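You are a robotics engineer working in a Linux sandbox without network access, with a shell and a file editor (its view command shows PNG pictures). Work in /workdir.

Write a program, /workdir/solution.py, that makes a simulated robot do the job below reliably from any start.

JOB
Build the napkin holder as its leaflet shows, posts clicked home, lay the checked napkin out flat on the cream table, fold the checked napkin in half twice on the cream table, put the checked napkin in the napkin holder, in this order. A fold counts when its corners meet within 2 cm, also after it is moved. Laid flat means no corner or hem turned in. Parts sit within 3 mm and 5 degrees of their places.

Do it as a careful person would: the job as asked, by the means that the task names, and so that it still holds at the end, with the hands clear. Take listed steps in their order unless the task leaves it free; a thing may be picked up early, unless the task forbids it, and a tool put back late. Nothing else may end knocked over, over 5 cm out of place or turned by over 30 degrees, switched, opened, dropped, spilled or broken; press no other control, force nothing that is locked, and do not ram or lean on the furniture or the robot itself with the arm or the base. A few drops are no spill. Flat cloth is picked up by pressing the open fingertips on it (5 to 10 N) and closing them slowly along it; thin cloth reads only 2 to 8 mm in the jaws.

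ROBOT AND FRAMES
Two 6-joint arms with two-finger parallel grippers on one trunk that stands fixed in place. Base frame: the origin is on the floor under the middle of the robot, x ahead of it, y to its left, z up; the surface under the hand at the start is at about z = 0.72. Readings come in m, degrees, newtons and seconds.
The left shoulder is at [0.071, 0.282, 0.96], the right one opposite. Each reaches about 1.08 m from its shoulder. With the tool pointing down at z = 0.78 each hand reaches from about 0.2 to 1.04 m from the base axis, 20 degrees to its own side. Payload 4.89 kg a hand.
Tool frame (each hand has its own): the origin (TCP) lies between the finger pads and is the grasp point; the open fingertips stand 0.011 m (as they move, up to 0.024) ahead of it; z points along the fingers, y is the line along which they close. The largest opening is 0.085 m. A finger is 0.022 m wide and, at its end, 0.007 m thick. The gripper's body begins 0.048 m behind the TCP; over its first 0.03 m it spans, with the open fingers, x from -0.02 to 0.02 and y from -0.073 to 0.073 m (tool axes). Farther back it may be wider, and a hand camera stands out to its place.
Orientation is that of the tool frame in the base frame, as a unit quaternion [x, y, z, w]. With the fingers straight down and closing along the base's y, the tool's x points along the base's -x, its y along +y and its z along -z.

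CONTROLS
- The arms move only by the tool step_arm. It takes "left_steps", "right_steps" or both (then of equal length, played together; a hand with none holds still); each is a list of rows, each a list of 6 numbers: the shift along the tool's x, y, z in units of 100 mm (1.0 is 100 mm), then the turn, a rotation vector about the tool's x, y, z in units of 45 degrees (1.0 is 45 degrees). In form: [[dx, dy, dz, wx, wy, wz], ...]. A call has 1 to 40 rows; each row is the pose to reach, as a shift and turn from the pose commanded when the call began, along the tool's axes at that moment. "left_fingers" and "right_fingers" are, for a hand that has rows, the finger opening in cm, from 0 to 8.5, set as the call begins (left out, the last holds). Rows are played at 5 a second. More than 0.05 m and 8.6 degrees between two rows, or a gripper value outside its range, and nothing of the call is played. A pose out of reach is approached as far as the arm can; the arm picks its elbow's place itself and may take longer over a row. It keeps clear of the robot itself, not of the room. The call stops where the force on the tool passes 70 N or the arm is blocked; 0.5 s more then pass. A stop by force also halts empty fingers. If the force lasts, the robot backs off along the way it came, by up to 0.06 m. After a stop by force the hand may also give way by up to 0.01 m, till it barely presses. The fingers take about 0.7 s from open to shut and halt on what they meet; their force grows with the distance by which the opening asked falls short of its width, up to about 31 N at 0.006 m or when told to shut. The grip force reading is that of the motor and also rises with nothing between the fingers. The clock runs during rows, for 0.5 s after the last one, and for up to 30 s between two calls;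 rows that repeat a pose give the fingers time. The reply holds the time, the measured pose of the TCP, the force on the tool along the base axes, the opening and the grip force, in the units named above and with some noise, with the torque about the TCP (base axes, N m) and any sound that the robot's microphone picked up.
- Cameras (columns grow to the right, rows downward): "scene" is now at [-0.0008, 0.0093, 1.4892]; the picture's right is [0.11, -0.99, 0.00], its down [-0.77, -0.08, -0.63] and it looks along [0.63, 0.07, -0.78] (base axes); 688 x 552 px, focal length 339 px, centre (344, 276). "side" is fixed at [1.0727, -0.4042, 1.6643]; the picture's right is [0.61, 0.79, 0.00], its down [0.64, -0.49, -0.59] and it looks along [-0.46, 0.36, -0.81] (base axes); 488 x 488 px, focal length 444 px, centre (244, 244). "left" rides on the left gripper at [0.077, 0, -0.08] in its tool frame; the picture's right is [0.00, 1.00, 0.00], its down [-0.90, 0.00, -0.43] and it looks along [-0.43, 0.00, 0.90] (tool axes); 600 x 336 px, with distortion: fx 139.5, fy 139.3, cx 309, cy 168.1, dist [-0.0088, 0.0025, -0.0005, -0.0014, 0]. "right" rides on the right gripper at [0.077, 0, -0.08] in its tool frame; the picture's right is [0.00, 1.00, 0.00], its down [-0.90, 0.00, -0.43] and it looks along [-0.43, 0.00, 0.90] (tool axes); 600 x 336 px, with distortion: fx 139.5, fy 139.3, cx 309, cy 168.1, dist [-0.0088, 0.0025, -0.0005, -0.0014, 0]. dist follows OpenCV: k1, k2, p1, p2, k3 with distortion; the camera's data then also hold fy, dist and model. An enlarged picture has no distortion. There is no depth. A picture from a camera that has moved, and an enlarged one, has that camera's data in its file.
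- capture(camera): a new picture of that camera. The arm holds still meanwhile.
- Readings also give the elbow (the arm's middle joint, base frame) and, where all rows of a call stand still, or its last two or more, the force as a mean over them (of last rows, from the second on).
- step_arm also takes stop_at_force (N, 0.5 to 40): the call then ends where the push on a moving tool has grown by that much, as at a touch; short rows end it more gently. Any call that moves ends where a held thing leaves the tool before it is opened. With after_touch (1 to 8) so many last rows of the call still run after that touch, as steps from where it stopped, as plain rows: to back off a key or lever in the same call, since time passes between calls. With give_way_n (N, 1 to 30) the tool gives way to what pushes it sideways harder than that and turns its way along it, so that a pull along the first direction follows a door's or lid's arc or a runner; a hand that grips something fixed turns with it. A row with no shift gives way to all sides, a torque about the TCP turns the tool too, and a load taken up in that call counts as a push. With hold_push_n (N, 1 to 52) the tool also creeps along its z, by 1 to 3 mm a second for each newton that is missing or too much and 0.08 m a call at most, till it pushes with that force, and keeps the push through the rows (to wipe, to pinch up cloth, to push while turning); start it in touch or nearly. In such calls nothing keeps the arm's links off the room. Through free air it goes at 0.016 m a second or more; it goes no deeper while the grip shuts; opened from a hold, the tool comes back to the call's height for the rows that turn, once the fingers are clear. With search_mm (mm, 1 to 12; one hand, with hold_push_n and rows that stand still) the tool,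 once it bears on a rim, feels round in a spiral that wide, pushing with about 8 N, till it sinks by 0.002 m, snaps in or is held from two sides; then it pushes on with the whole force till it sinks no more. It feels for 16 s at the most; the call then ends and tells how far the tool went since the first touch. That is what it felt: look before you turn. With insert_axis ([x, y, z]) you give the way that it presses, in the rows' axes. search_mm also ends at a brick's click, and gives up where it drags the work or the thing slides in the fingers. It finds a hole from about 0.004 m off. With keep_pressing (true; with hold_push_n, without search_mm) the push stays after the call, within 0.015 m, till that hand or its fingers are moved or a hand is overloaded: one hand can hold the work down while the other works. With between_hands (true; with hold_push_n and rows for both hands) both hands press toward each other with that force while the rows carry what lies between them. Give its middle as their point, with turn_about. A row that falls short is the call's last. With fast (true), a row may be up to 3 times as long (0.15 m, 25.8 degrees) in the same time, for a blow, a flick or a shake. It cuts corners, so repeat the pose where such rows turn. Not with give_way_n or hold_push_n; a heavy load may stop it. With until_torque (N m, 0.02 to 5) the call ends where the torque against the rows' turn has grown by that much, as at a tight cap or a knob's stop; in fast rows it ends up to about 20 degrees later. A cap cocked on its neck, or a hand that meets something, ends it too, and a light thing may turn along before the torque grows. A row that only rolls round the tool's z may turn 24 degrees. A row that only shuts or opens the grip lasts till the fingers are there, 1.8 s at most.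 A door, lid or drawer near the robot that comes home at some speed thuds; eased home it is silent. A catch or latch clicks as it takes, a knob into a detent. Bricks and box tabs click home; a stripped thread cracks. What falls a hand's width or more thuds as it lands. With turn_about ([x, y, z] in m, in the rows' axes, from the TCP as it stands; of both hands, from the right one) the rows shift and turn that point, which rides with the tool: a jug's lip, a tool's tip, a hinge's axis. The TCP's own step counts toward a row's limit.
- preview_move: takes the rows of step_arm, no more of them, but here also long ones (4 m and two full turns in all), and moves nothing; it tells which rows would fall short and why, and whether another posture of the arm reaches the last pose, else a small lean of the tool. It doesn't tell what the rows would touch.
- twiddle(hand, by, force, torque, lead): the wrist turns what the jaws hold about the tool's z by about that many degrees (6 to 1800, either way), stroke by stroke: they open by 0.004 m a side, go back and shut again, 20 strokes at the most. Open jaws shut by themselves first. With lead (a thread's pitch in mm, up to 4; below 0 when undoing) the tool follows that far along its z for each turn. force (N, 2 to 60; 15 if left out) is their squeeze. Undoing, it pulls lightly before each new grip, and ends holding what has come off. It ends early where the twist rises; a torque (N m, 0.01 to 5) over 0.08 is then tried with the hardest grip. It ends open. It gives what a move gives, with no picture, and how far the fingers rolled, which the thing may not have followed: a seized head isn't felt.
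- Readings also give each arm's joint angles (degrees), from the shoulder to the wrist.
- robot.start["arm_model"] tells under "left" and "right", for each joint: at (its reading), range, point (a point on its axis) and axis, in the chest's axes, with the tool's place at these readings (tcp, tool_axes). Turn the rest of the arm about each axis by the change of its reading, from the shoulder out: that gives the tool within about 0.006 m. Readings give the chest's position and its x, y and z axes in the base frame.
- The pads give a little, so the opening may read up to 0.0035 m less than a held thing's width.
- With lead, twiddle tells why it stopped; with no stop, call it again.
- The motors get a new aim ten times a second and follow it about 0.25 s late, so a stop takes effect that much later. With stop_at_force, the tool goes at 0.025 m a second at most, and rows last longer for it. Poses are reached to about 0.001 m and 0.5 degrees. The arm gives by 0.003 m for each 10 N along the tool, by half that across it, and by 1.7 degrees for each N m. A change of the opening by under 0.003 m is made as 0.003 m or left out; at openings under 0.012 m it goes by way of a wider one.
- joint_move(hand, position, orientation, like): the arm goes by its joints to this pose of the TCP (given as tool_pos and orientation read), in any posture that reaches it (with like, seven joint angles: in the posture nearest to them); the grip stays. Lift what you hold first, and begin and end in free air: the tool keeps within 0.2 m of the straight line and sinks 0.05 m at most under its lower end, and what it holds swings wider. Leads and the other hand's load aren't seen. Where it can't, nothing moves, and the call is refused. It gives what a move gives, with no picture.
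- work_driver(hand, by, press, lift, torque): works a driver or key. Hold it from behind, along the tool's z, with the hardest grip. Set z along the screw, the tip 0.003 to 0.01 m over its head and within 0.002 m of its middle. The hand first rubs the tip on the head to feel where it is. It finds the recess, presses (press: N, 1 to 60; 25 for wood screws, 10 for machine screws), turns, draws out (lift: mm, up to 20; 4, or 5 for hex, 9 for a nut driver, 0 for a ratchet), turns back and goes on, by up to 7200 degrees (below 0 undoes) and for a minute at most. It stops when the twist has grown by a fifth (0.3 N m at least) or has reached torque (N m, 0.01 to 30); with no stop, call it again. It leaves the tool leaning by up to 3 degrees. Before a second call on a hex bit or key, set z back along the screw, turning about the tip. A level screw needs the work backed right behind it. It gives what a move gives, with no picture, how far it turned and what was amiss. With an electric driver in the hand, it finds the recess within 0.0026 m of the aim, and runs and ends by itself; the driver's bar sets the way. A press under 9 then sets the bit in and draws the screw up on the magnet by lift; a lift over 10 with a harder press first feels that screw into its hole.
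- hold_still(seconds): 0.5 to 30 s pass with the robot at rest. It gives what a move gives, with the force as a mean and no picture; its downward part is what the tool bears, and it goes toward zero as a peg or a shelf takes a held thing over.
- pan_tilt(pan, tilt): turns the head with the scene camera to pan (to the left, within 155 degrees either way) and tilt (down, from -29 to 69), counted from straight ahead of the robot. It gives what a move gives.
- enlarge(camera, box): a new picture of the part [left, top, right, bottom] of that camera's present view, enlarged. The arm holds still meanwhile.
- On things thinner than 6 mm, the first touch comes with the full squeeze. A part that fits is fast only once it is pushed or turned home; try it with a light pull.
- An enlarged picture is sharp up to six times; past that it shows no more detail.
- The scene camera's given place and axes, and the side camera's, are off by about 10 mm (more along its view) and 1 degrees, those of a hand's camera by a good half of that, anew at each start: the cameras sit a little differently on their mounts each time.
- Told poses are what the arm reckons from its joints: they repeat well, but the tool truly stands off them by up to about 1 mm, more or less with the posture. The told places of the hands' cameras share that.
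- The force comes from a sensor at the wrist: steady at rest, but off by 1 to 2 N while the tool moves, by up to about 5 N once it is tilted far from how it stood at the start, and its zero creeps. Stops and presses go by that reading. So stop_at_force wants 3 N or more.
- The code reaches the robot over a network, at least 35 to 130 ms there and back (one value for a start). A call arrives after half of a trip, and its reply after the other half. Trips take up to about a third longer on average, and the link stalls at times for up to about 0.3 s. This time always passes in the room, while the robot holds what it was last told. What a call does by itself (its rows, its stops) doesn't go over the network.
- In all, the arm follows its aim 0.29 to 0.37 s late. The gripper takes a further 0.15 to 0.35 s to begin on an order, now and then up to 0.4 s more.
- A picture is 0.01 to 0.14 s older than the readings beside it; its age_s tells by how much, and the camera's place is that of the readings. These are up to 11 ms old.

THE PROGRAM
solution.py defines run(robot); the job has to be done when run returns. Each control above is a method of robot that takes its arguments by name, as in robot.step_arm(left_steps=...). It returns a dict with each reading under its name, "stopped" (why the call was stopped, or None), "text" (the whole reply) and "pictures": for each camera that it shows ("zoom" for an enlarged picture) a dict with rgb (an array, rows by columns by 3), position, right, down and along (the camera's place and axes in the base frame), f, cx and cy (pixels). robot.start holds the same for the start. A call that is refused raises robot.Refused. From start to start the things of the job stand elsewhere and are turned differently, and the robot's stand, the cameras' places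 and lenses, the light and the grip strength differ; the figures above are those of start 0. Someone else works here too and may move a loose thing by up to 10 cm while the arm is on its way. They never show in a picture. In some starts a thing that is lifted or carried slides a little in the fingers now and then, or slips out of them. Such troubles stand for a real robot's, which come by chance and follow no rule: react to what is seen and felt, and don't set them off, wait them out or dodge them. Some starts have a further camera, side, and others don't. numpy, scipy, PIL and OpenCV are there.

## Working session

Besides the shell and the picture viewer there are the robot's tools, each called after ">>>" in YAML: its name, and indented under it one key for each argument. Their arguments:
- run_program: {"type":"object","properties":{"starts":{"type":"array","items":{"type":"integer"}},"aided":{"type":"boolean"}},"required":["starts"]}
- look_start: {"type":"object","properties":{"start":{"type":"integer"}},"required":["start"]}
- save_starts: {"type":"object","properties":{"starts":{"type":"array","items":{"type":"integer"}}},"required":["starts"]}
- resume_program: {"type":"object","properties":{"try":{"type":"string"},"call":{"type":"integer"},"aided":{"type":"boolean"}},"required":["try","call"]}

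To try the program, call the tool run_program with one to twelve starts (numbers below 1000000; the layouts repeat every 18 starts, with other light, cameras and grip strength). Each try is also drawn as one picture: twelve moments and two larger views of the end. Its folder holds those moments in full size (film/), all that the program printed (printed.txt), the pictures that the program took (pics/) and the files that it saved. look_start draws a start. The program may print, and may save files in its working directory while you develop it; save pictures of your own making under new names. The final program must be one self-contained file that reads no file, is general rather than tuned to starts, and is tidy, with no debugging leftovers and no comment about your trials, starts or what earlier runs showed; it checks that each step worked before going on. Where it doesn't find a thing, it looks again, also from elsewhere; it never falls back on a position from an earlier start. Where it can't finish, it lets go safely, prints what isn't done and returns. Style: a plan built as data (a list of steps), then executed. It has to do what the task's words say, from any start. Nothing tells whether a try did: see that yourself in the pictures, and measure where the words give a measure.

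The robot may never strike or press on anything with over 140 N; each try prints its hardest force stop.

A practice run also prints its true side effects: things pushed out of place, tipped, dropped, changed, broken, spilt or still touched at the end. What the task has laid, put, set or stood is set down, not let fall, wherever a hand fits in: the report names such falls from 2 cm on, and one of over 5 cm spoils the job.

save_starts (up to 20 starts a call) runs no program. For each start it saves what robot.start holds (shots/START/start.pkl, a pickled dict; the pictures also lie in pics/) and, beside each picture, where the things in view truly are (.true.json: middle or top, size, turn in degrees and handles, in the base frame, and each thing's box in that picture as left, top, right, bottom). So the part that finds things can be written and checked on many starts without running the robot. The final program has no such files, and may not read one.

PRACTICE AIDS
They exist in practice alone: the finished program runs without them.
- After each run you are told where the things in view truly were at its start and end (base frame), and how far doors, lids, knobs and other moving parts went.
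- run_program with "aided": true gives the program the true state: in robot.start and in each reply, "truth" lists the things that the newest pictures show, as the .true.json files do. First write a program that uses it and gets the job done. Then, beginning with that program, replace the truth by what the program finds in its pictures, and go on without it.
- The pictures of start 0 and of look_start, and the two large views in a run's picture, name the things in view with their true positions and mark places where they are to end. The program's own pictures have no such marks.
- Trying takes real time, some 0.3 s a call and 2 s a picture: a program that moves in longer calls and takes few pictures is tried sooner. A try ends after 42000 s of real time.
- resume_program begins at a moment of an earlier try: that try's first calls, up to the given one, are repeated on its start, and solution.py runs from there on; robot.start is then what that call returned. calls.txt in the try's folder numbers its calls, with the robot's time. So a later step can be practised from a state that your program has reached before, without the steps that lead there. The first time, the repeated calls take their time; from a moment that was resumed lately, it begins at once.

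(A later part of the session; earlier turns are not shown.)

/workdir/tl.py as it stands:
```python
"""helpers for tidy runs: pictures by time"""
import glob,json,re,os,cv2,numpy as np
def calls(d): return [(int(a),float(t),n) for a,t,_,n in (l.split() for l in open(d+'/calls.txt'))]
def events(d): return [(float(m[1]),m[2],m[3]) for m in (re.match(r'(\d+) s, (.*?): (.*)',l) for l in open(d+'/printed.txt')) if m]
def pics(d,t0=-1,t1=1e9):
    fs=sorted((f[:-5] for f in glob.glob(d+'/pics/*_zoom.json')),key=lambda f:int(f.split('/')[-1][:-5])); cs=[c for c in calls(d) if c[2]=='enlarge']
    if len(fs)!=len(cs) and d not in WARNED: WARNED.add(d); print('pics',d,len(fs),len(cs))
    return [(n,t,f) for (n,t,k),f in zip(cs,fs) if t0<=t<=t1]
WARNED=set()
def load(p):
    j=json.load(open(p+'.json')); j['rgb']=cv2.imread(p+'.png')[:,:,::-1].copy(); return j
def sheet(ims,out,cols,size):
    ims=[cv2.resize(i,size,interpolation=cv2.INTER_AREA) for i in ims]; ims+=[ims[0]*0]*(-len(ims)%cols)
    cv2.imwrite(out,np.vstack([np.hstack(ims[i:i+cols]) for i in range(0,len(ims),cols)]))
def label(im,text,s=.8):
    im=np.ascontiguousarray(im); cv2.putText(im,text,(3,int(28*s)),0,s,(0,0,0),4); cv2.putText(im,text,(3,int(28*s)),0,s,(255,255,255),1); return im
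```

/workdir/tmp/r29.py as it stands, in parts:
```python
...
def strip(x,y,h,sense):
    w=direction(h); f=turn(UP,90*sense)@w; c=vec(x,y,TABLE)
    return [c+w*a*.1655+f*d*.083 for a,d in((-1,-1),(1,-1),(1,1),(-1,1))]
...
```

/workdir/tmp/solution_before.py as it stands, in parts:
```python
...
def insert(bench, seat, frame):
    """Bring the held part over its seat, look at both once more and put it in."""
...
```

```bash
cd /workdir && cat src/bench.py src/hands.py | head -520; grep -n "SLAT\b.*=\|^POST\|^SEATS\|^PLAY\|^SYMM\|^TIP" src/*.py | head -20
```

```text
# ---------------------------------------------------------------- the work place and the ways through it

def block(middle, half, axes=None):
    return pose(middle, axes), np.asarray(half, float)


def block_of(shape, frame):
    return frame @ pose(shape.middle), shape.half


def room_around(balls, blocks):
    """The least distance between balls, rows of (middle, radius), and blocks."""
    frames, halves = np.array([b[0] for b in blocks]), np.array([b[1] for b in blocks])
    beyond = np.abs((balls[:, :3] - frames[:, None, :3, 3]) @ frames[:, :3, :3]) - halves[:, None]
    return float((np.linalg.norm(np.maximum(beyond, 0), axis=2) + np.minimum(beyond.max(2), 0) - balls[:, 3]).min())


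@functools.cache
def hand_balls(opening):
    """Balls that fill the hand and its camera; the larger ones are oversized to keep them farther off."""
    tip, y = tip_reach(opening), opening / 2
    half = [(x, y + 0.0035, tip - z, 0.0035) for x in (-0.008, 0, 0.008) for z in (0.003, 0.011)]
    half += [(x, y + 0.007, tip - z, 0.007) for x in (-0.004, 0.004) for z in (0.021, 0.033)]
    half += [(0, y + 0.016, tip - 0.052, 0.016), (0, 0.045 + opening / 8, -0.064, 0.024), (0, 0.015, -0.068, 0.024)]
    middle = [(0, 0, -0.105, 0.048), (0, 0, -0.15, 0.052), (0, 0, -0.2, 0.055), (0.083, 0, -0.09, 0.027)]
    return np.array(half + [(x, -y, z, r) for x, y, z, r in half] + middle)


class Part:
    def __init__(self, shape, frame):
        self.shape, self.frame = shape, frame

    @property
    def place(self):
        return self.frame[:3, 3]


class Load:
    """A part in a hand: `frame` is its frame in the tool's, `origin` where it was taken from."""

    def __init__(self, part, hand, grip, place):
        self.shape, self.origin, self.hand, self.grip = part.shape, part.frame, hand, grip
        self.frame = pose(place * (1, 0, 1), grip.frame[:3, :3].T)

    def tool(self, frame):
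        """The tool pose that puts the part in that frame."""
        return frame @ np.linalg.inv(self.frame)


class Bench:
    """What is known of the table and the things on it; moves the hands past them."""

    def __init__(self, robot):
        self.rig = Rig(robot)
        self.eyes = {hand: Eye(self.rig, hand) for hand in HANDS}
        self.holder = self.table = self.heap = self.load = None
        self.back, self.back_end = 2.0, 2.0
        self.spot = self.berth = self.napkin = self.seen = self.trail = self.onward = None
        self.hems, self.pinches, self.rounds, self.missed = [], [], [], []
        self.turns, self.nearly, self.flipped = 0, 0, False
        self.fitted, self.loose, self.clicked = {}, [], set()
        self.began = time.time()

    def time_left(self):
        """The seconds till the work is given up, so that the hands can still let go before the try is ended."""
        return PATIENCE - (time.time() - self.began)

    def report(self, subject, outcome):
        print(f"{self.rig.state['t']:.0f} s, {subject}: {outcome}")

    def things(self, skip=None):
        """The plate and the parts, as (shape, frame)."""
        if self.holder is None:
            return []
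        return ([(PLATE, self.holder)] + [(shape, self.holder @ SEATS[seat]) for seat, shape in self.fitted.items()]
                + [(part.shape, part.frame) for part in self.loose if part is not skip])

    def fixtures(self):
        """The table, the robot's stand and trunk, and whatever stands behind the work and beside the table."""
        lean = turn((0, 1, 0), 30)
        blocks = [block((1, 0, TABLE - 1), (2, 2, 1)), block((-0.1, 0, 0.4), (0.28, 0.7, 0.4)), block((-0.2, 0, 0.5), (0.25, 0.06, 1)),
                  block(vec(self.back, self.back_end - 2, TABLE) + lean[:, 0], (1, 2, 0.33), lean)]
        if self.table is not None:
            (near, _, _), (far, left, _) = self.table.min(0), self.table.max(0)
            blocks += [block((near + 1, left + 1.12, TABLE), (1, 1, 0.2)), block((far + 1.01, 0, TABLE + 1.11), (1, 3, 1))]
        return blocks

    def blocks(self, skip=None):
        """All that the hands have to miss: the fixtures and the things."""
        blocks = self.fixtures()
        blocks += [block_of(SLAB if shape is PLATE else shape, frame) for shape, frame in self.things(skip)]
        if self.holder is not None:
            blocks += [(self.holder @ pose(peg), vec(0.004, 0.004, 0.009)) for peg in PEGS]
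        return blocks + ([] if self.heap is None else [self.heap])

    def carries(self, hand):
        return self.load is not None and self.load.hand == hand

    def room(self, hand, tool, opening, blocks, loaded=False):
        """The least distance of hand and wrist from the blocks; below 0 also where the arm can't take the pose."""
        arm = self.rig.arms[hand]
        if arm.margin(tool) < 4:
            return -1.0
        balls = hand_balls(round(opening, 3)).copy()
        if loaded and self.carries(hand):
            balls = np.r_[balls, np.insert(apply(self.load.frame, self.load.shape.hull), 3, 0.009, axis=1)]
        balls[:, :3] = apply(tool, balls[:, :3])
        other_arm = block(arm.root * (1, -1, 1) + (0.09, 0, 0.24), (0.13, 0.14, 0.35))
        return room_around(np.r_[balls, np.c_[arm.solve(tool)[1][2:], np.full(3, 0.075)]], blocks + [other_arm])

    def passable(self, hand, stops, blocks):
        for begin, end in zip(stops, stops[1:]):
            between, angle = self.rig.arms[hand].line(begin, end)
            count = 2 + int(max(norm(end[:3, 3] - begin[:3, 3]) / 0.025, angle / 8))
            if min(self.room(hand, between(k / count), 0.06, blocks, True) for k in range(1, count)) < 0:
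                return False
        return True

    def ways(self, hand, here, goal):
        """The stops between two poses, by ever higher ways; a part is carried low where it can be."""
        arm = self.rig.arms[hand]
        if self.carries(hand):
            yield [here, shifted(goal, UP * (here - goal)[2, 3])]
            yield [here, goal]
        for height in (0.83, 0.92, 1.05):
            first, last = (shifted(frame, UP * max(0, height - frame[2, 3])) for frame in (here, goal))
            yield [first, last]
            out = direction(heading((first + last)[:3, 3] - 2 * arm.root))
            yield [first, pose(at_height(arm.root + out * 0.5, height + 0.05), facing((arm.yaw(first) + arm.yaw(last)) / 2)), last]

    def travel(self, hand, goal, fingers=None, speed=0.24):
        """Up, across and down to the goal, by the lowest way that is free."""
        here, blocks = self.rig.tool(hand), self.blocks()
        stops = next((stops for stops in self.ways(hand, here, goal) if self.passable(hand, stops, blocks)), None)
        if stops is None:
            raise Trouble(f"no free way for the {hand} hand")
        stops = [b for a, b in zip([here] + stops, stops + [goal]) if not np.allclose(a, b)]
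        reply = self.rig.move(hand, *stops or [goal], fingers=fingers, speed=speed)
        if reply["stopped"] or norm(self.rig.place(hand) - goal[:3, 3]) > 0.01:
            raise Trouble(f"the {hand} hand did not get there: {reply['stopped']}")

    def park(self, hand):
        spot = vec(0.33, SIDES[hand] * 0.75, 1.08)
        if norm(self.rig.place(hand) - spot) > 0.05:
            self.travel(hand, pose(spot, facing(SIDES[hand] * 20)))

    def take_over(self, hand):
        """Get the other arm out of this one's way."""
        self.park(other(hand))

    def viewpoint(self, hand, target, distance, yaw=0.0):
        """A pose from which the hand's camera sees the target from as straight above as the arm allows."""
        out, blocks = heading(target - self.rig.arms[hand].root), self.blocks()
        for lean in (-10, 0, 10, 20, 30, 40, 50):
            tool = self.eyes[hand].aim(target, distance, turn(direction(out - 90), lean) @ facing(yaw))
            if self.room(hand, tool, 0.085, blocks) > 0.02:
                return tool
        return None

    def view(self, hand, points, distance, yaw=0.0):
        """Go and look at the points from above."""
        tool = self.viewpoint(hand, np.mean(points, axis=0), distance, yaw)
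        if tool is None:
            raise Trouble(f"the {hand} hand's camera can't get there")
        self.take_over(hand)
        self.travel(hand, tool, fingers=0.085)
        return self.eyes[hand].look(points)

    def nearer_hand(self, place):
        return min(HANDS, key=lambda hand: abs(norm(at_height(place - self.rig.arms[hand].root, 0)) - 0.5))

    def supports(self, middle, half, cell):
        """Points of a grid about `middle` on the table or on the plate."""
        places = Plan(middle, half, cell).grid().reshape(-1, 3)
        places = places[inside(self.table, places) > -0.01]
        on_plate = np.abs(apply(np.linalg.inv(self.holder), places)[:, :2]).max(1) < SLAB.half[0]
        places[on_plate, 2] = self.holder[2, 3]
        return places


def apart(bench, tools):
    """The least distance between the two hands and arms in these poses."""
    balls, own = [], hand_balls(0.06)
    for hand, tool in tools.items():
        arm = bench.rig.arms[hand]
        joints = (arm.solve(tool) or (None, np.array([arm.root, apply(tool, -UP * arm.hand)])))[1]
        links = np.linspace(joints[:-1], joints[1:], 5).reshape(-1, 3)
        balls.append(np.r_[np.c_[apply(tool, own[:, :3]), own[:, 3]], np.c_[links, np.full(len(links), 0.072)]])
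    first, second = balls[0][:, None], balls[1]
    return (np.linalg.norm((first - second)[..., :3], axis=2) - (first + second)[..., 3]).min()


def touching(point, axes, opening=0.0):
    """The tool pose whose fingertips stand over the point, with their lowest edge at its height."""
    drop = 0.011 * abs(axes[2, 0]) + (opening / 2 + 0.007) * abs(axes[2, 1])
    return pose(point + UP * drop - axes[:, 2] * tip_reach(opening), axes)


def area(middle, half, height=0.05):
    """The corners of a box that stands on the table."""
    return at_height(middle, TABLE + height / 2) + SIGNS * (half, half, height / 2)


# ---------------------------------------------------------------- grips and regrips

SEATS = {("post", k): pose(PEGS[k] + UP * POST.half[2]) for k in range(4)}
SEATS |= {("slat", k): pose((PEGS[k] + PEGS[(k + 1) % 4]) / 2 + UP * 0.028, turn(UP, 90 * k)) for k in range(4)}
LEFT_SLAT, NEAR_SLAT, RIGHT_SLAT, FAR_SLAT = (("slat", k) for k in range(4))
SYMMETRIES = {POST: [pose((0, 0, 0), turn(UP, 90 * k)) for k in range(4)],
              SLAT: [np.diag([a, b, a * b, 1.0]) for a in (1, -1) for b in (1, -1)]}


class Grip:
    """A tool pose in a part's frame, as deep as the fingertips can go and stay within the part's outline."""

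    def __init__(self, shape, closing, angle, shift=0.0, spare=0.003):
        y = np.eye(3)[closing]
        z = turn(y, angle) @ np.eye(3)[3 - closing]
        x, point = np.cross(y, z), vec(shift, 0, 0)
        ahead = np.abs(z) > 0.1
        depth = ((shape.half - spare - point * np.sign(z) - 0.011 * np.abs(x))[ahead] / np.abs(z[ahead])).min()
        self.frame = pose(point + z * (min(depth, 0.018) - TIP), np.column_stack([x, y, z]))
        self.width, self.centred = 2 * shape.half[closing], shift == 0
        self.cost = 12 * abs(shift) + 40 * (spare - 0.003)
        ends = apply(np.linalg.inv(self.frame), shape.corners) - (0.077, 0, -0.08)
        self.cost += 0.6 * (np.degrees(np.arctan2(ends[:, 0], ends[:, 2])).max() > 21)


GRIPS = {POST: [Grip(POST, 1, quarter + angle) for quarter in (0, 90, 180, 270) for angle in (0, 20, 33, 45, 57, 70)],
         SLAT: [Grip(SLAT, 1, angle, shift, spare) for angle in (-40, -20, 0, 20, 40)
                for shift in (0, -0.03, 0.03, -0.06, 0.06) for spare in (0.006, 0.016)]
         + [Grip(SLAT, 2, angle, shift) for angle in (-20, 0, 20) for shift in (0, -0.03, 0.03, -0.06, 0.06)]}
PLAY = 0.011


def backed(tool, shape):
    """Where a hand waits and looks before it goes to that pose."""
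    return shifted(tool, UP * (0.04 if shape is POST else 0.06) - tool[:3, 2] * 0.05)


def holds(bench, shape, frame, blocks, hands=HANDS, slant=0.3):
    """The ways to hold a part in that frame, closing about level: (hand, grip) -> (cost, tool pose)."""
    found = {}
    for symmetry, grip in itertools.product(SYMMETRIES[shape], GRIPS[shape]):
        tool = frame @ symmetry @ grip.frame
        if abs(tool[2, 1]) > slant or tool[2, 2] > -0.5:
            continue
        for hand in hands:
            arm, opening = bench.rig.arms[hand], grip.width + PLAY
            margin = arm.margin(shifted(tool, UP * 0.1))
            if margin < 6 or bench.room(hand, tool, opening, blocks) < 0.001 or arm.margin(backed(tool, shape)) < 6:
                continue
            cost = (grip.cost + 1 + tool[2, 2] + max(0, 25 - margin) / 25 + 0.3 * (hand == "left")
                    + max(0, 0.012 - bench.room(hand, tool, opening, blocks[1:])) * 80)
            if cost < found.get((hand, grip), (np.inf,))[0]:
                found[hand, grip] = cost, tool
    return found


def best_leg(first, second):
    """The cheapest way to hold a part at both ends of a carry, as (cost, hand, grip, pick pose, put pose)."""
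    legs = [(1 + first[key][0] + second[key][0], *key, first[key][1], second[key][1]) for key in first if key in second]
    return min(legs, key=lambda leg: leg[0], default=(np.inf,) + (None,) * 4)


def rests(bench, part, blocks):
    """Free frames in which the part could be put down for a new grip."""
    reach, plate = norm(part.shape.half) + 0.03, len(bench.fixtures())
    free = [place for place in bench.supports(bench.holder[:3, 3], 0.5, 0.05)
            if inside(bench.table, place) > reach and room_around(np.r_[place + UP * (reach + 0.002), reach][None], blocks) > 0
            and room_around(np.r_[place + UP * 0.013, reach][None], blocks[1:plate] + blocks[plate + 1:]) > 0
            and abs(np.abs(apply(np.linalg.inv(bench.holder), place)[:2]).max() - SLAB.half[0]) > reach]
    spots = []
    for place in sorted(free, key=lambda place: norm(place - part.place) + norm(place - bench.holder[:3, 3])):
        if len(spots) < 5 and all(norm(place - spot) > 0.12 for spot in spots):
            spots.append(place)
    kinds = [(np.eye(3), yaw) for yaw in range(0, 90 if part.shape is POST else 180, 30)]
    kinds += [(LYING, yaw) for yaw in range(0, 360, 30) if part.shape is POST]
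    return [resting(part.shape, turn(UP, yaw) @ axes, spot) for spot in spots for axes, yaw in kinds]


def route(bench, part, goal):
    """The cheapest way to get the part to the goal, with up to two regrips: its cost, its first leg and
    whether that leg ends at the goal."""
    blocks = bench.blocks(skip=part)
    start, end = holds(bench, part.shape, part.frame, blocks), holds(bench, part.shape, goal, blocks)
    direct = best_leg(start, end)
    options = [(direct[0], direct, True)]
    if start and end and direct[0] > 4:
        stops = [holds(bench, part.shape, frame, blocks) for frame in rests(bench, part, blocks)]
        lasts = [best_leg(stop, end)[0] for stop in stops]
        for stop, last in zip(stops, lasts):
            first = best_leg(start, stop)
            if first[0] < np.inf:
                last = min([last] + [best_leg(stop, later)[0] + more for later, more in zip(stops, lasts) if more < last])
                options.append((first[0] + last, first, False))
    return min(options, key=lambda option: option[0])


# ---------------------------------------------------------------- hands on cloth

LIGHT, PUSH, FIRM, STILL = 1.7, 6, 14, np.zeros(3)
NARROW, IRON, WIDE, TWO_LAYERS = 0.014, 0.07, 0.084, 0.00225
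# The fingers touch the table only this far ahead of the trunk or farther.
NEAREST = 0.325
# Two fingertips, `bite` apart along `across`, press on the cloth about `point` and go to the opening `end` while the hand
# moves by `drag`. A `single` hold aims at the uppermost of several layers, and a catch over `thickest` is let go again.
# With `lean`, the hand has to lean that way.
Hold = collections.namedtuple("Hold", "point across drag bite end single thickest lean", defaults=(0.008, False, WIDE, STILL))


def look_down(bench, middle, distance, half=None):
    """A picture from as straight above the place as either hand's camera can get."""
    options, blocks = [], bench.blocks()
    for hand, yaw, lean in itertools.product(HANDS, (0, 90, -90, 170, -170), range(0, 60, 10)):
        root = bench.rig.arms[hand].root
        axes = turn(direction(heading(middle - root) - 90), lean) @ facing(yaw)
        tool = bench.eyes[hand].aim(middle, distance, axes, 0.07)
        if bench.room(hand, tool, 0.085, blocks) > 0.02:
            options.append((lean + abs(yaw) / 40 + 3 * norm(middle - root), hand, tool))
    if not options:
        raise Trouble("no camera gets over that place")
    _, hand, tool = min(options, key=lambda option: option[0])
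    bench.take_over(hand)
    bench.travel(hand, tool, fingers=0.085)
    return bench.eyes[hand].look(None if half is None else area(middle, half, 0))


def on_holder(bench, points, margin=0.0):
    return np.abs(apply(np.linalg.inv(bench.holder), points)[..., :2]).max(-1) < SLAB.half[0] + margin


def ground(bench, point):
    """The point on what bears the cloth there: the holder's plate or the table."""
    return at_height(point, PLATE_TOP if on_holder(bench, point) else TABLE)


def see_napkin(bench):
    """The napkin's outline; where it is not all in view, the camera follows it or searches."""
    places = [bench.spot + LEFT * y for y in (0, 0.3, -0.3, -0.6)]
    middle = places[1] if bench.napkin is None else bench.napkin
    distance, half = (0.42, 0.15) if len(bench.hems) == 2 else (0.46, 0.255)

    def allowed(points):
        hidden = (points[..., 0] > bench.back + 0.01) & (points[..., 1] < bench.back_end - 0.03)
        return (inside(bench.table, points) > -0.02) & ~hidden

    for _ in range(7):
        view = look_down(bench, middle, distance, half)
        napkin, whole = trace(view, ground(bench, middle), allowed)
        dbg_cloth(bench, view, napkin, whole)
        if whole and norm(napkin.middle - middle) < 0.12:
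            bench.napkin = at_height(napkin.middle, TABLE)
            return napkin
        if napkin is None and not places:
            break
        middle = places.pop(0) if napkin is None else at_height(napkin.middle, TABLE)
        distance = min(distance + 0.04, 0.56)
        half = 0.55 * distance
    raise Trouble("the napkin does not show")


def last_seen(bench):
    napkin, bench.seen = bench.seen or see_napkin(bench), None
    return napkin


def leaning(way, degrees):
    """The turn that swings the fingertips back against that way."""
    return turn(direction(heading(way) + 90), degrees)


def fingertips(bench, hand):
    return apply(bench.rig.tool(hand), UP * tip_reach(bench.rig.opening(hand)))


def present(bench, hands):
    return {hand: bench.rig.tool(hand) for hand in hands}


def raised(tools, height, aside=STILL):
    return {hand: shifted(tool, UP * height + aside) for hand, tool in tools.items()}


def dragged(tools, holds):
    return {hand: shifted(tool, holds[hand].drag) for hand, tool in tools.items()}


def reaching(bench, hand, point, axes, most=60):
    """Like touching, with the tool swung out of these axes as little as the arm needs, by `most` degrees at most."""
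    arm, tools = bench.rig.arms[hand], []
    pivot = direction(heading(point - arm.root) - 90)
    for swing in (swing for swing in (0, 10, -10, 20, -20, 30, 40, 50, 60) if swing <= most):
        tools.append(touching(point, turn(pivot, swing) @ axes))
        if arm.margin(tools[-1]) > 10:
            return tools[-1]
    return max(tools, key=arm.margin)


def contacts(bench, hand, hold):
    """The poses, cheapest first with their cost, that put both fingertips down for that hold."""
    found, arm, blocks = [], bench.rig.arms[hand], bench.blocks()[1:]
    for side, tilt in itertools.product((90, -90), (0, 8, -8, 15, -15, 28, -28, 40, -40)):
        axes = facing(heading(hold.across) + side, tilt)
        if hold.point[0] < NEAREST or -axes[:, 2] @ hold.lean < 0.1 * norm(hold.lean):
            continue
        tool = touching(ground(bench, hold.point - axes[:, 0] * 0.011 * np.sign(tilt)), axes, hold.bite)
        room = min(bench.room(hand, shifted(tool, shift + UP * 0.005), max(hold.bite, 0.06), blocks)
                   for shift in (STILL, UP * 0.1, hold.drag * 1.3, hold.drag + UP * 0.1)[:4 if hold.drag.any() else 2])
        if room > 0.002:
            found.append((abs(tilt) / 20 + (arm.yaw(tool) / 250) ** 2 + max(0, 12 - arm.margin(tool)) / 8 + 20 * max(0, 0.02 - room), tool))
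    return sorted(found, key=lambda contact: contact[0])


def takes(bench, holds, gap=0.012):
    """The cheapest ways, as (cost, tools), in which one hand or both can take their holds and stay that far apart."""
    found = {}
    choices = itertools.product(*(contacts(bench, hand, hold)[:14] for hand, hold in holds.items()))
    for cost, choice in sorted(((sum(cost for cost, _ in choice), choice) for choice in choices), key=lambda item: item[0]):
        tools = {hand: tool for hand, (_, tool) in zip(holds, choice)}
        sides = tuple(tool[:3, 1] @ holds[hand].across > 0 for hand, tool in tools.items())
        if sides not in found and (len(tools) == 1 or min(apart(bench, tools), apart(bench, dragged(tools, holds))) > gap):
            found[sides] = cost, tools
    return list(found.values())


def either_hand(first, second):
    """The ways to share two holds between the hands without crossing the arms much."""
    return [dict(zip(HANDS, pair)) for pair in ((first, second), (second, first)) if unit(pair[0].point - pair[1].point)[1] > -0.28]


def two_handed(bench, holds, gaps=(0.012,)):
    """The ways for both hands to take the two holds with those gaps between them, as (cost, holds, tools)."""
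    return list({cost: (cost, pair, tools) for pair in either_hand(*holds) for gap in gaps
                 for cost, tools in takes(bench, pair, gap)}.values())


def shared_out(bench, holds):
    """Deals the holds out in turns, as (holds, tools): to both hands at once where they stay well apart and do not pull
    against each other."""
    while holds:
        first, holds = holds[0], holds[1:]
        shares = [{hand: first} for hand in HANDS] + [pair for hold in holds if unit(first.drag) @ unit(hold.drag) > -0.5
                                                      for pair in either_hand(first, hold)]
        turns = [(cost + (len(share) == 1) * (0.8 + 0.5 * all(tool[2, 3] > TABLE + 0.2 for tool in present(bench, share).values())),
                  share, tools) for share in shares for cost, tools in takes(bench, share, 0.05)[:1]]
        if turns:
            _, share, tools = min(turns, key=lambda option: option[0])
            holds = [hold for hold in holds if not any(hold is taken for taken in share.values())]
            yield share, tools


def passes(bench, start, stops, blocks):
    """Can the hands go on from the start through the stops, each a pose by hand, without winding a wrist round?"""
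    arms, legs = bench.rig.arms, []
    for stop in stops:
        for hand, tool in stop.items():
            if arms[hand].margin(tool) < 6 or abs(arms[hand].yaw(tool) - arms[hand].yaw(start[hand])) > 100 \
                    or norm((tool[:3, 3] - arms[hand].root)[:2]) < 0.235:
                return False
            low = apply(tool, UP * TIP)[2] < TABLE + 0.02
            if (low and tool[0, 3] < NEAREST) or bench.room(hand, tool, 0.02, blocks[1:] if low else blocks) < 0.001:
                return False
            legs.append((hand, start[hand], tool))
        if len(stop) == 2 and apart(bench, stop) < 0.004:
            return False
        start = stop
    return all(bench.room(hand, arms[hand].line(begin, end)[0](0.5), 0.02, blocks[1:]) > 0 for hand, begin, end in legs)


def held_line(tools):
    """The middle, on the table, between the shut fingertips, and the way from there to those of the first hand."""
    tips = [at_height(apply(tool, UP * TIP), TABLE) for tool in tools.values()]
    return (tips[0] + tips[-1]) / 2, (tips[0] - tips[-1]) / 2


def swung(bench, tools, place, spin, way=AHEAD, lean=0.0, spread=0.0, slack=20):
    """The hands moved as one to that place: turned about the vertical by `spin`, leaned, and each by `spread` farther
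    from the other. Where an arm needs it, its hand swings out of that lean by up to `slack`."""
    half = held_line(tools)[1]
    half = turn(UP, spin) @ (half + unit(half) * spread)
    return {hand: reaching(bench, hand, place + half * SIDES[hand], leaning(way, lean) @ turn(UP, spin) @ tool[:3, :3], slack)
            for hand, tool in tools.items()}


def move_hands(bench, stops, speed, **options):
    """Move through the stops, each a tool pose by hand."""
    return bench.rig.follow({hand: [stop[hand] for stop in stops] for hand in stops[0]}, speed=speed, **options)


def glide(bench, stops, speed, **options):
    """Move through the stops and make sure that the hands arrive."""
    reply = move_hands(bench, stops, speed, **options)
    if reply["stopped"] or any(norm(bench.rig.place(hand) - tool[:3, 3]) > 0.01 for hand, tool in stops[-1].items()):
        raise Trouble(f"the hands did not get there: {reply['stopped']}")


def hover(bench, tools, holds):
    """Bring one hand or both to 0.1 m over these poses; two hands come in together, each from its own side."""
    rig, blocks, above = bench.rig, bench.blocks(), raised(tools, 0.1)
    if len(tools) == 1:
        hand, = tools
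        bench.take_over(hand)
        return bench.travel(hand, above[hand], fingers=holds[hand].bite)
    for hand in sorted(HANDS, key=lambda hand: SIDES[hand] * rig.place(hand)[1]):
        aside = (shifted(above[hand], (LEFT * SIDES[hand] + UP / 3) * y) for y in (0.12, 0.08, 0.04))
        bench.travel(hand, next((tool for tool in aside if bench.room(hand, tool, 0.06, blocks) > 0.005), above[hand]),
                     fingers=holds[hand].bite)
    glide(bench, [above], 0.15)


def check_unmoved(bench, hand, napkin):
    """Make sure, from close by, that the napkin still lies as it was seen."""
    view, rim = bench.eyes[hand].look(napkin.rim), napkin.rim[::5]
    rim = rim[np.linalg.norm(rim - fingertips(bench, hand), axis=1) < 0.22]
    inward = np.array([unit(napkin.middle - point) for point in rim])
    within, beyond = blueness(view, rim + inward * 0.018), blueness(view, rim - inward * 0.022)
    wrong = np.sum(within < 0.1) + np.sum(beyond > 0.35)
src/bench.py:208:SEATS = {("post", k): pose(PEGS[k] + UP * POST.half[2]) for k in range(4)}
src/bench.py:209:SEATS |= {("slat", k): pose((PEGS[k] + PEGS[(k + 1) % 4]) / 2 + UP * 0.028, turn(UP, 90 * k)) for k in range(4)}
src/bench.py:210:LEFT_SLAT, NEAR_SLAT, RIGHT_SLAT, FAR_SLAT = (("slat", k) for k in range(4))
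src/bench.py:211:SYMMETRIES = {POST: [pose((0, 0, 0), turn(UP, 90 * k)) for k in range(4)],
src/bench.py:235:PLAY = 0.011
src/core.py:18:TIP = 0.024
src/fit.py:139:POST = Shape([(0, 0, -0.018, 0.015, 0.015, 0.006), (0, 0, 0.006, 0.008, 0.008, 0.018)]
src/fit.py:141:SLAT = Shape([(0, 0, 0, 0.1015, 0.006, 0.016)])
```

```bash
cd /workdir && cat > tmp/s1.py <<'E'
import sys; sys.path.insert(0,'.')
from tl import *
for s,t0,t1 in ((186,290,380),(191,278,405)):
    d=f'runs/093_start{s}'
    ps=pics(d,t0,t1)
    sheet([label(cv2.imread(f+'.png'),f'{n} {t}') for n,t,f in ps][:25],f'tmp/s{s}.png',5,(380,280))
E
python3 tmp/s1.py; sed -n 130,145p src/fit.py; grep -n "class Rig" -A120 src/core.py
```

```text
        if results[-1][-1] > 0.8:
            break
    return max(results, key=lambda result: result[-1] - 0.05 * norm((result[-2] - frame)[:2, 3]) / step)


PITCH, PLATE_TOP = 0.11, TABLE + 0.012
PEGS = [vec(a, b, 0) * PITCH for a, b in ((1, 1), (-1, 1), (-1, -1), (1, -1))]
SLAB = Shape([(0, 0, -0.006, 0.127, 0.127, 0.006)])
PLATE = Shape([*SLAB.boxes] + [(x, y, 0.004, 0.004, 0.004, 0.004) for x, y, _ in PEGS])
POST = Shape([(0, 0, -0.018, 0.015, 0.015, 0.006), (0, 0, 0.006, 0.008, 0.008, 0.018)]
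             + [(a * 0.01075, b * 0.01075, 0.006, 0.00425, 0.00425, 0.018) for a in (-1, 1) for b in (-1, 1)])
SLAT = Shape([(0, 0, 0, 0.1015, 0.006, 0.016)])


def tip_reach(opening):
    """How far the fingertips stand ahead of the TCP."""
171:class Rig:
172-    """The robot's calls, in poses of the base frame."""
173-
174-    def __init__(self, robot):
175-        self.robot = robot
176-        self.state, self.snaps = dict(robot.start), 0
177-        self.arms = {hand: Arm(hand, robot.start) for hand in HANDS}
178-
179-    def call(self, name, **arguments):
180-        reply = getattr(self.robot, name)(**arguments)
181-        self.state.update(reply)
182-        self.snaps += bool(re.search(r"heard:.*(snap|click)", reply["text"]))
183-        return reply
184-
185-    def tool(self, hand):
186-        return pose(self.state[hand + "_tool_pos"], Rotation.from_quat(self.state[hand + "_orientation"]).as_matrix())
187-
188-    def place(self, hand):
189-        return np.array(self.state[hand + "_tool_pos"])
190-
191-    def force(self, hand):
192-        return np.array(self.state[hand + "_ft_force"])
193-
194-    def opening(self, hand):
195-        return self.state[hand + "_opening"]
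196-
197-    def rows(self, paths, speed):
198-        """Cut the hands' paths, which have equally many stops, into rows that they play together."""
199-        rows = {hand: [] for hand in paths}
200-        last = {hand: self.tool(hand) for hand in paths}
201-        for stops in zip(*paths.values()):
202-            goal = dict(zip(paths, stops))
203-            lines = {hand: self.arms[hand].line(last[hand], goal[hand]) for hand in paths}
204-            count = max(max(norm(goal[h][:3, 3] - last[h][:3, 3]) * 5 / speed, lines[h][1] / 8.2) for h in paths)
205-            count = max(1, int(np.ceil(count - 0.02)))
206-            for hand in paths:
207-                rows[hand] += [lines[hand][0](k / count) for k in range(1, count + 1)]
208-            last = goal
209-        return rows
210-
211-    def follow(self, paths, speed=0.24, fingers=None, rest=0, **options):
212-        """Move along straight pieces at `speed` (m/s); `fingers` is an opening in m."""
213-        rows = self.rows(paths, speed)
214-        rows = {hand: frames + frames[-1:] * rest for hand, frames in rows.items()}
215-        origin, count = {hand: self.tool(hand) for hand in paths}, max(map(len, rows.values()))
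216-        for first in range(0, count, 40):
217-            arguments = dict(options)
218-            for hand, frames in rows.items():
219-                steps = [np.linalg.inv(origin[hand]) @ frame for frame in frames[first:first + 40]]
220-                arguments[hand + "_steps"] = [
221-                    np.r_[s[:3, 3] * 10, Rotation.from_matrix(s[:3, :3]).as_rotvec() * 4 / np.pi].tolist()
222-                    for s in steps]
223-                origin[hand] = origin[hand] @ steps[-1]
224-                if fingers is not None:
225-                    arguments[hand + "_fingers"] = 100 * float(fingers)
226-            reply = self.call("step_arm", **arguments)
227-            # Cloth that only brushes off a finger ends a call too; the opening tells afterwards what is still held.
228-            parted = re.search(r"row (\d+).*left the tool", reply["stopped"] or "")
229-            if parted and count > 1:
230-                return self.follow({hand: frames[first + int(parted[1]) - 1:] for hand, frames in rows.items()}, speed, fingers, **options)
231-            if reply["stopped"]:
232-                break
233-        return reply
234-
235-    def move(self, hand, *stops, **options):
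236-        return self.follow({hand: stops}, **options)
237-
238-    def nudge(self, hand, shift, **options):
239-        return self.move(hand, shifted(self.tool(hand), shift), **options)
240-
241-    def stay(self, hands, rows=2, fingers=None, **options):
242-        for hand in [hands] if isinstance(hands, str) else hands:
243-            options[hand + "_steps"] = [[0.0] * 6] * rows
244-            if fingers is not None:
245-                options[hand + "_fingers"] = 100 * float(fingers)
246-        return self.call("step_arm", **options)
```

View /workdir/tmp/s186.png

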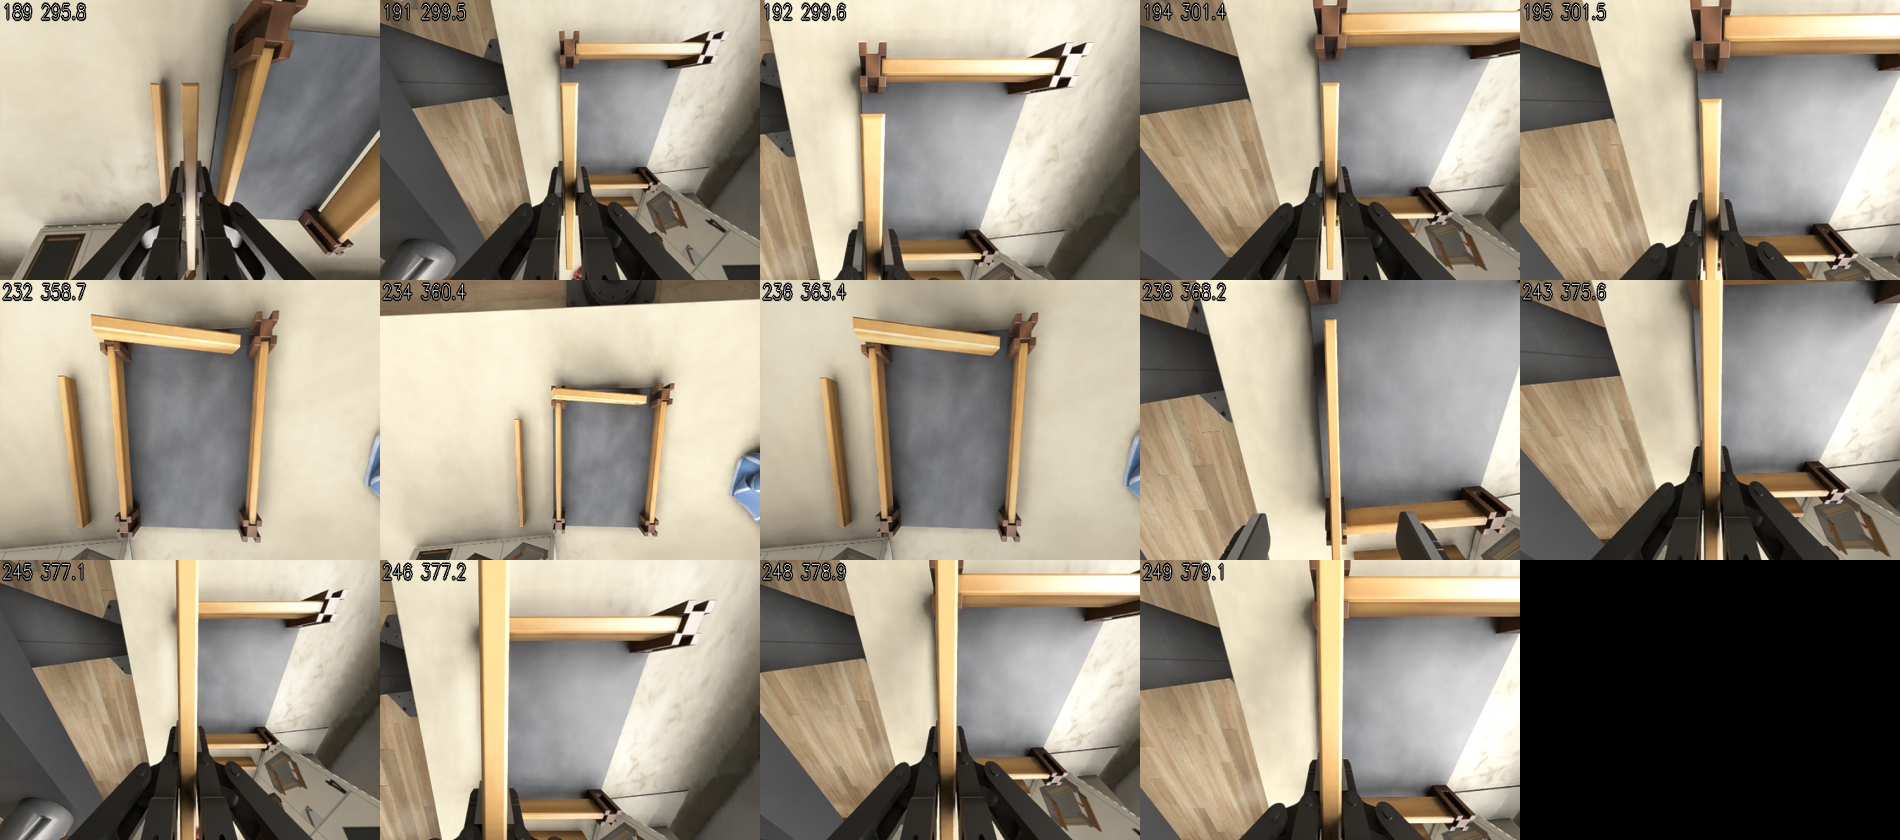

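View /workdir/tmp/s191.png

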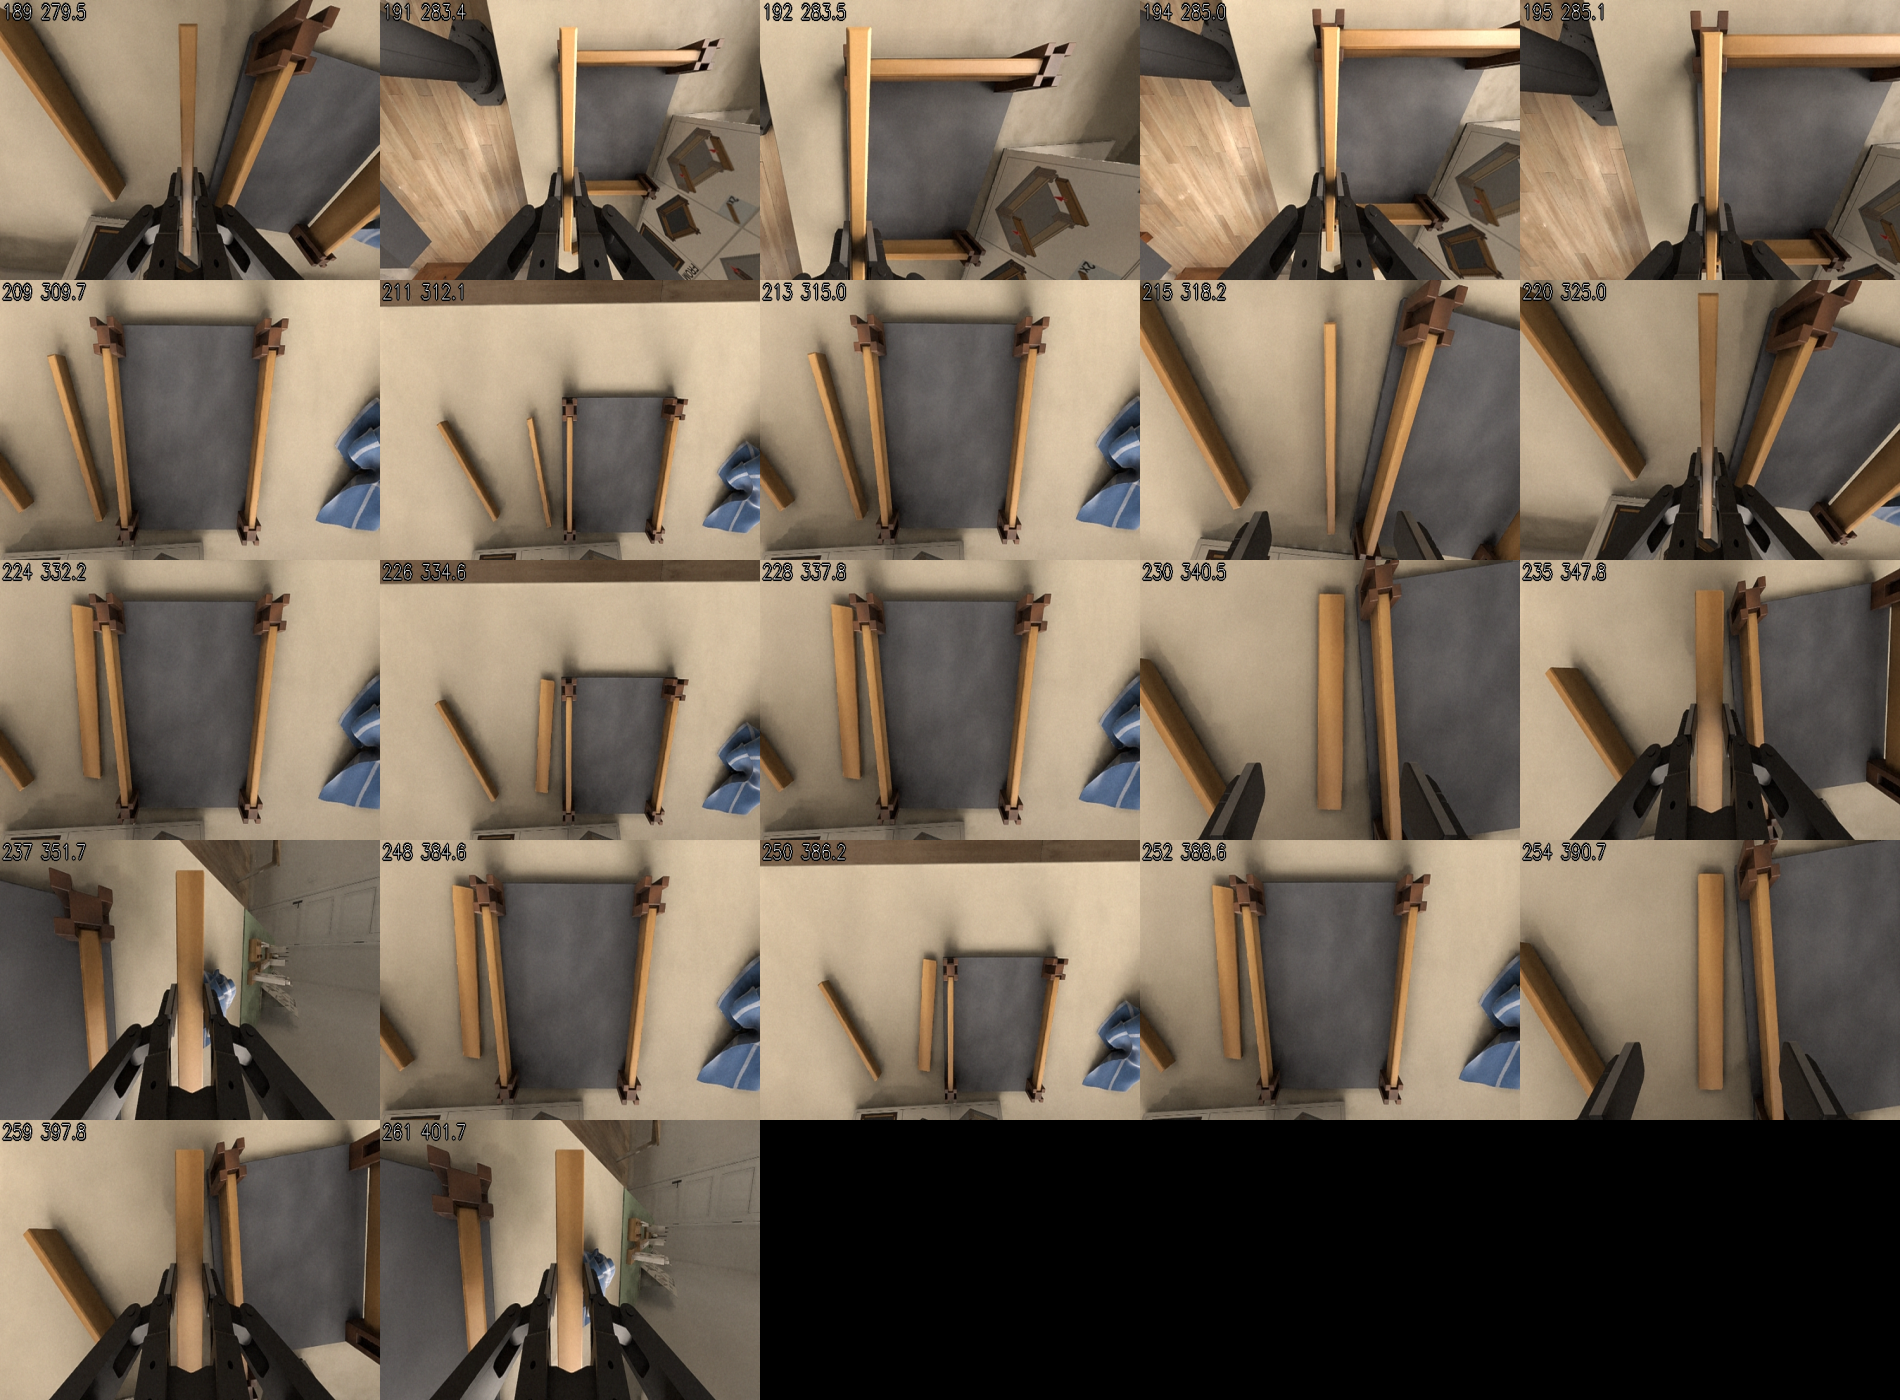

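```bash
cd /workdir && python3 - <<'E'
import glob,re,collections
c=collections.Counter()
for f in sorted(glob.glob('runs/*/printed.txt')):
    L=[l for l in open(f) if re.search(r'\bfeel (True|False)|slat in: ',l)]
    seq=[]
    for l in L:
        m=re.search(r'feel (True|False)',l)
        if m: seq.append(m[1][0])
        else:
            if seq: c[(''.join(seq[-2:]),l.split(': ')[-1].strip()[:30])]+=1
            seq=[]
for k,v in sorted(c.items()): print(k,v)
E
cat src/dev2.py | head -120; cat tmp/hc.py; cat tmp/hc4.py; cat mkdev.sh
```

```text
_run = run
def run(robot):
    try: _run(robot)
    except TimeUp: print('TIME UP')
import sys,pickle,time; sys.path.insert(0,'.')
import solution as S, tl
from solution import *
def calib(d):
    ps=tl.pics(d,0,70); V=[View(tl.load(p)) for _,_,p in ps]
    k=0
    while V[k].f<150: k+=1
    v=V[k-1]; v.white=table_white(v,v.place); holder=find_plate(v); out={}
    groups=[]; j=k
    ts=[t for _,t,_ in ps]
    # split at the largest time gap among next 8
    n=k+3+int(ts[k+4]-ts[k+3]>ts[k+3]-ts[k+2])
    e=next(i for i in range(n,len(V)) if V[i].f<150)-1
    for hand,views in (('left',V[k:n]),('right',V[n:e])):
        w=table_white(views[0],views[0].place)
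        for x in views: x.white=w
        def fit(guess):
            values, share = fit_edges(views, PLATE, lambda v: (slid(guess, v[6:]), jolted(np.eye(4), v)),[0.005] * 3 + [0.7] * 3 + [0.01, 0.01, 2],(0.02, 0.016, 0.012, 0.008, 0.005, 0.003, 0.002, 0.001, 0.001))
            return jolted(np.eye(4), values), slid(guess, values[6:]), share
        trim,holder,share=best_around(fit,holder,.018); out[hand]=(trim,w); print(d,hand,len(views),round(share,2),(trim[:3,3]*1000).round(1),flush=True)
    return out
for s in sys.argv[1:]:
    d=f'runs/092_start{s}'; pickle.dump(calib(d),open(f'tmp/trim{s}.pk','wb'))
import sys; sys.path[:0]=['.','tmp']
import pickle
from solution import *
def mk(d):
    v=View.__new__(View); vars(v).update(d); v.logs=np.log(cv2.GaussianBlur(v.rgb.astype(np.float32),(0,0),.7)+12); return v
for n,a,b,tip,out,t in pickle.load(open('tmp/hcases.pk','rb')):
    a,b=mk(a),mk(b); x=1000*np.array([stagger(a,tip,out),stagger(a,tip,out,48),rise(a,b,tip,out),stagger(b,tip,out),stagger(b,tip,out,48)])
    print(n,'true %.1f'%t,x.round(),'-> %.0f'%max(np.hypot(x[1],1.4*max(0,x[2])),x[3]))
./mk.py core eye fit find outline bench build hands room flat fold dev main dev2
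```

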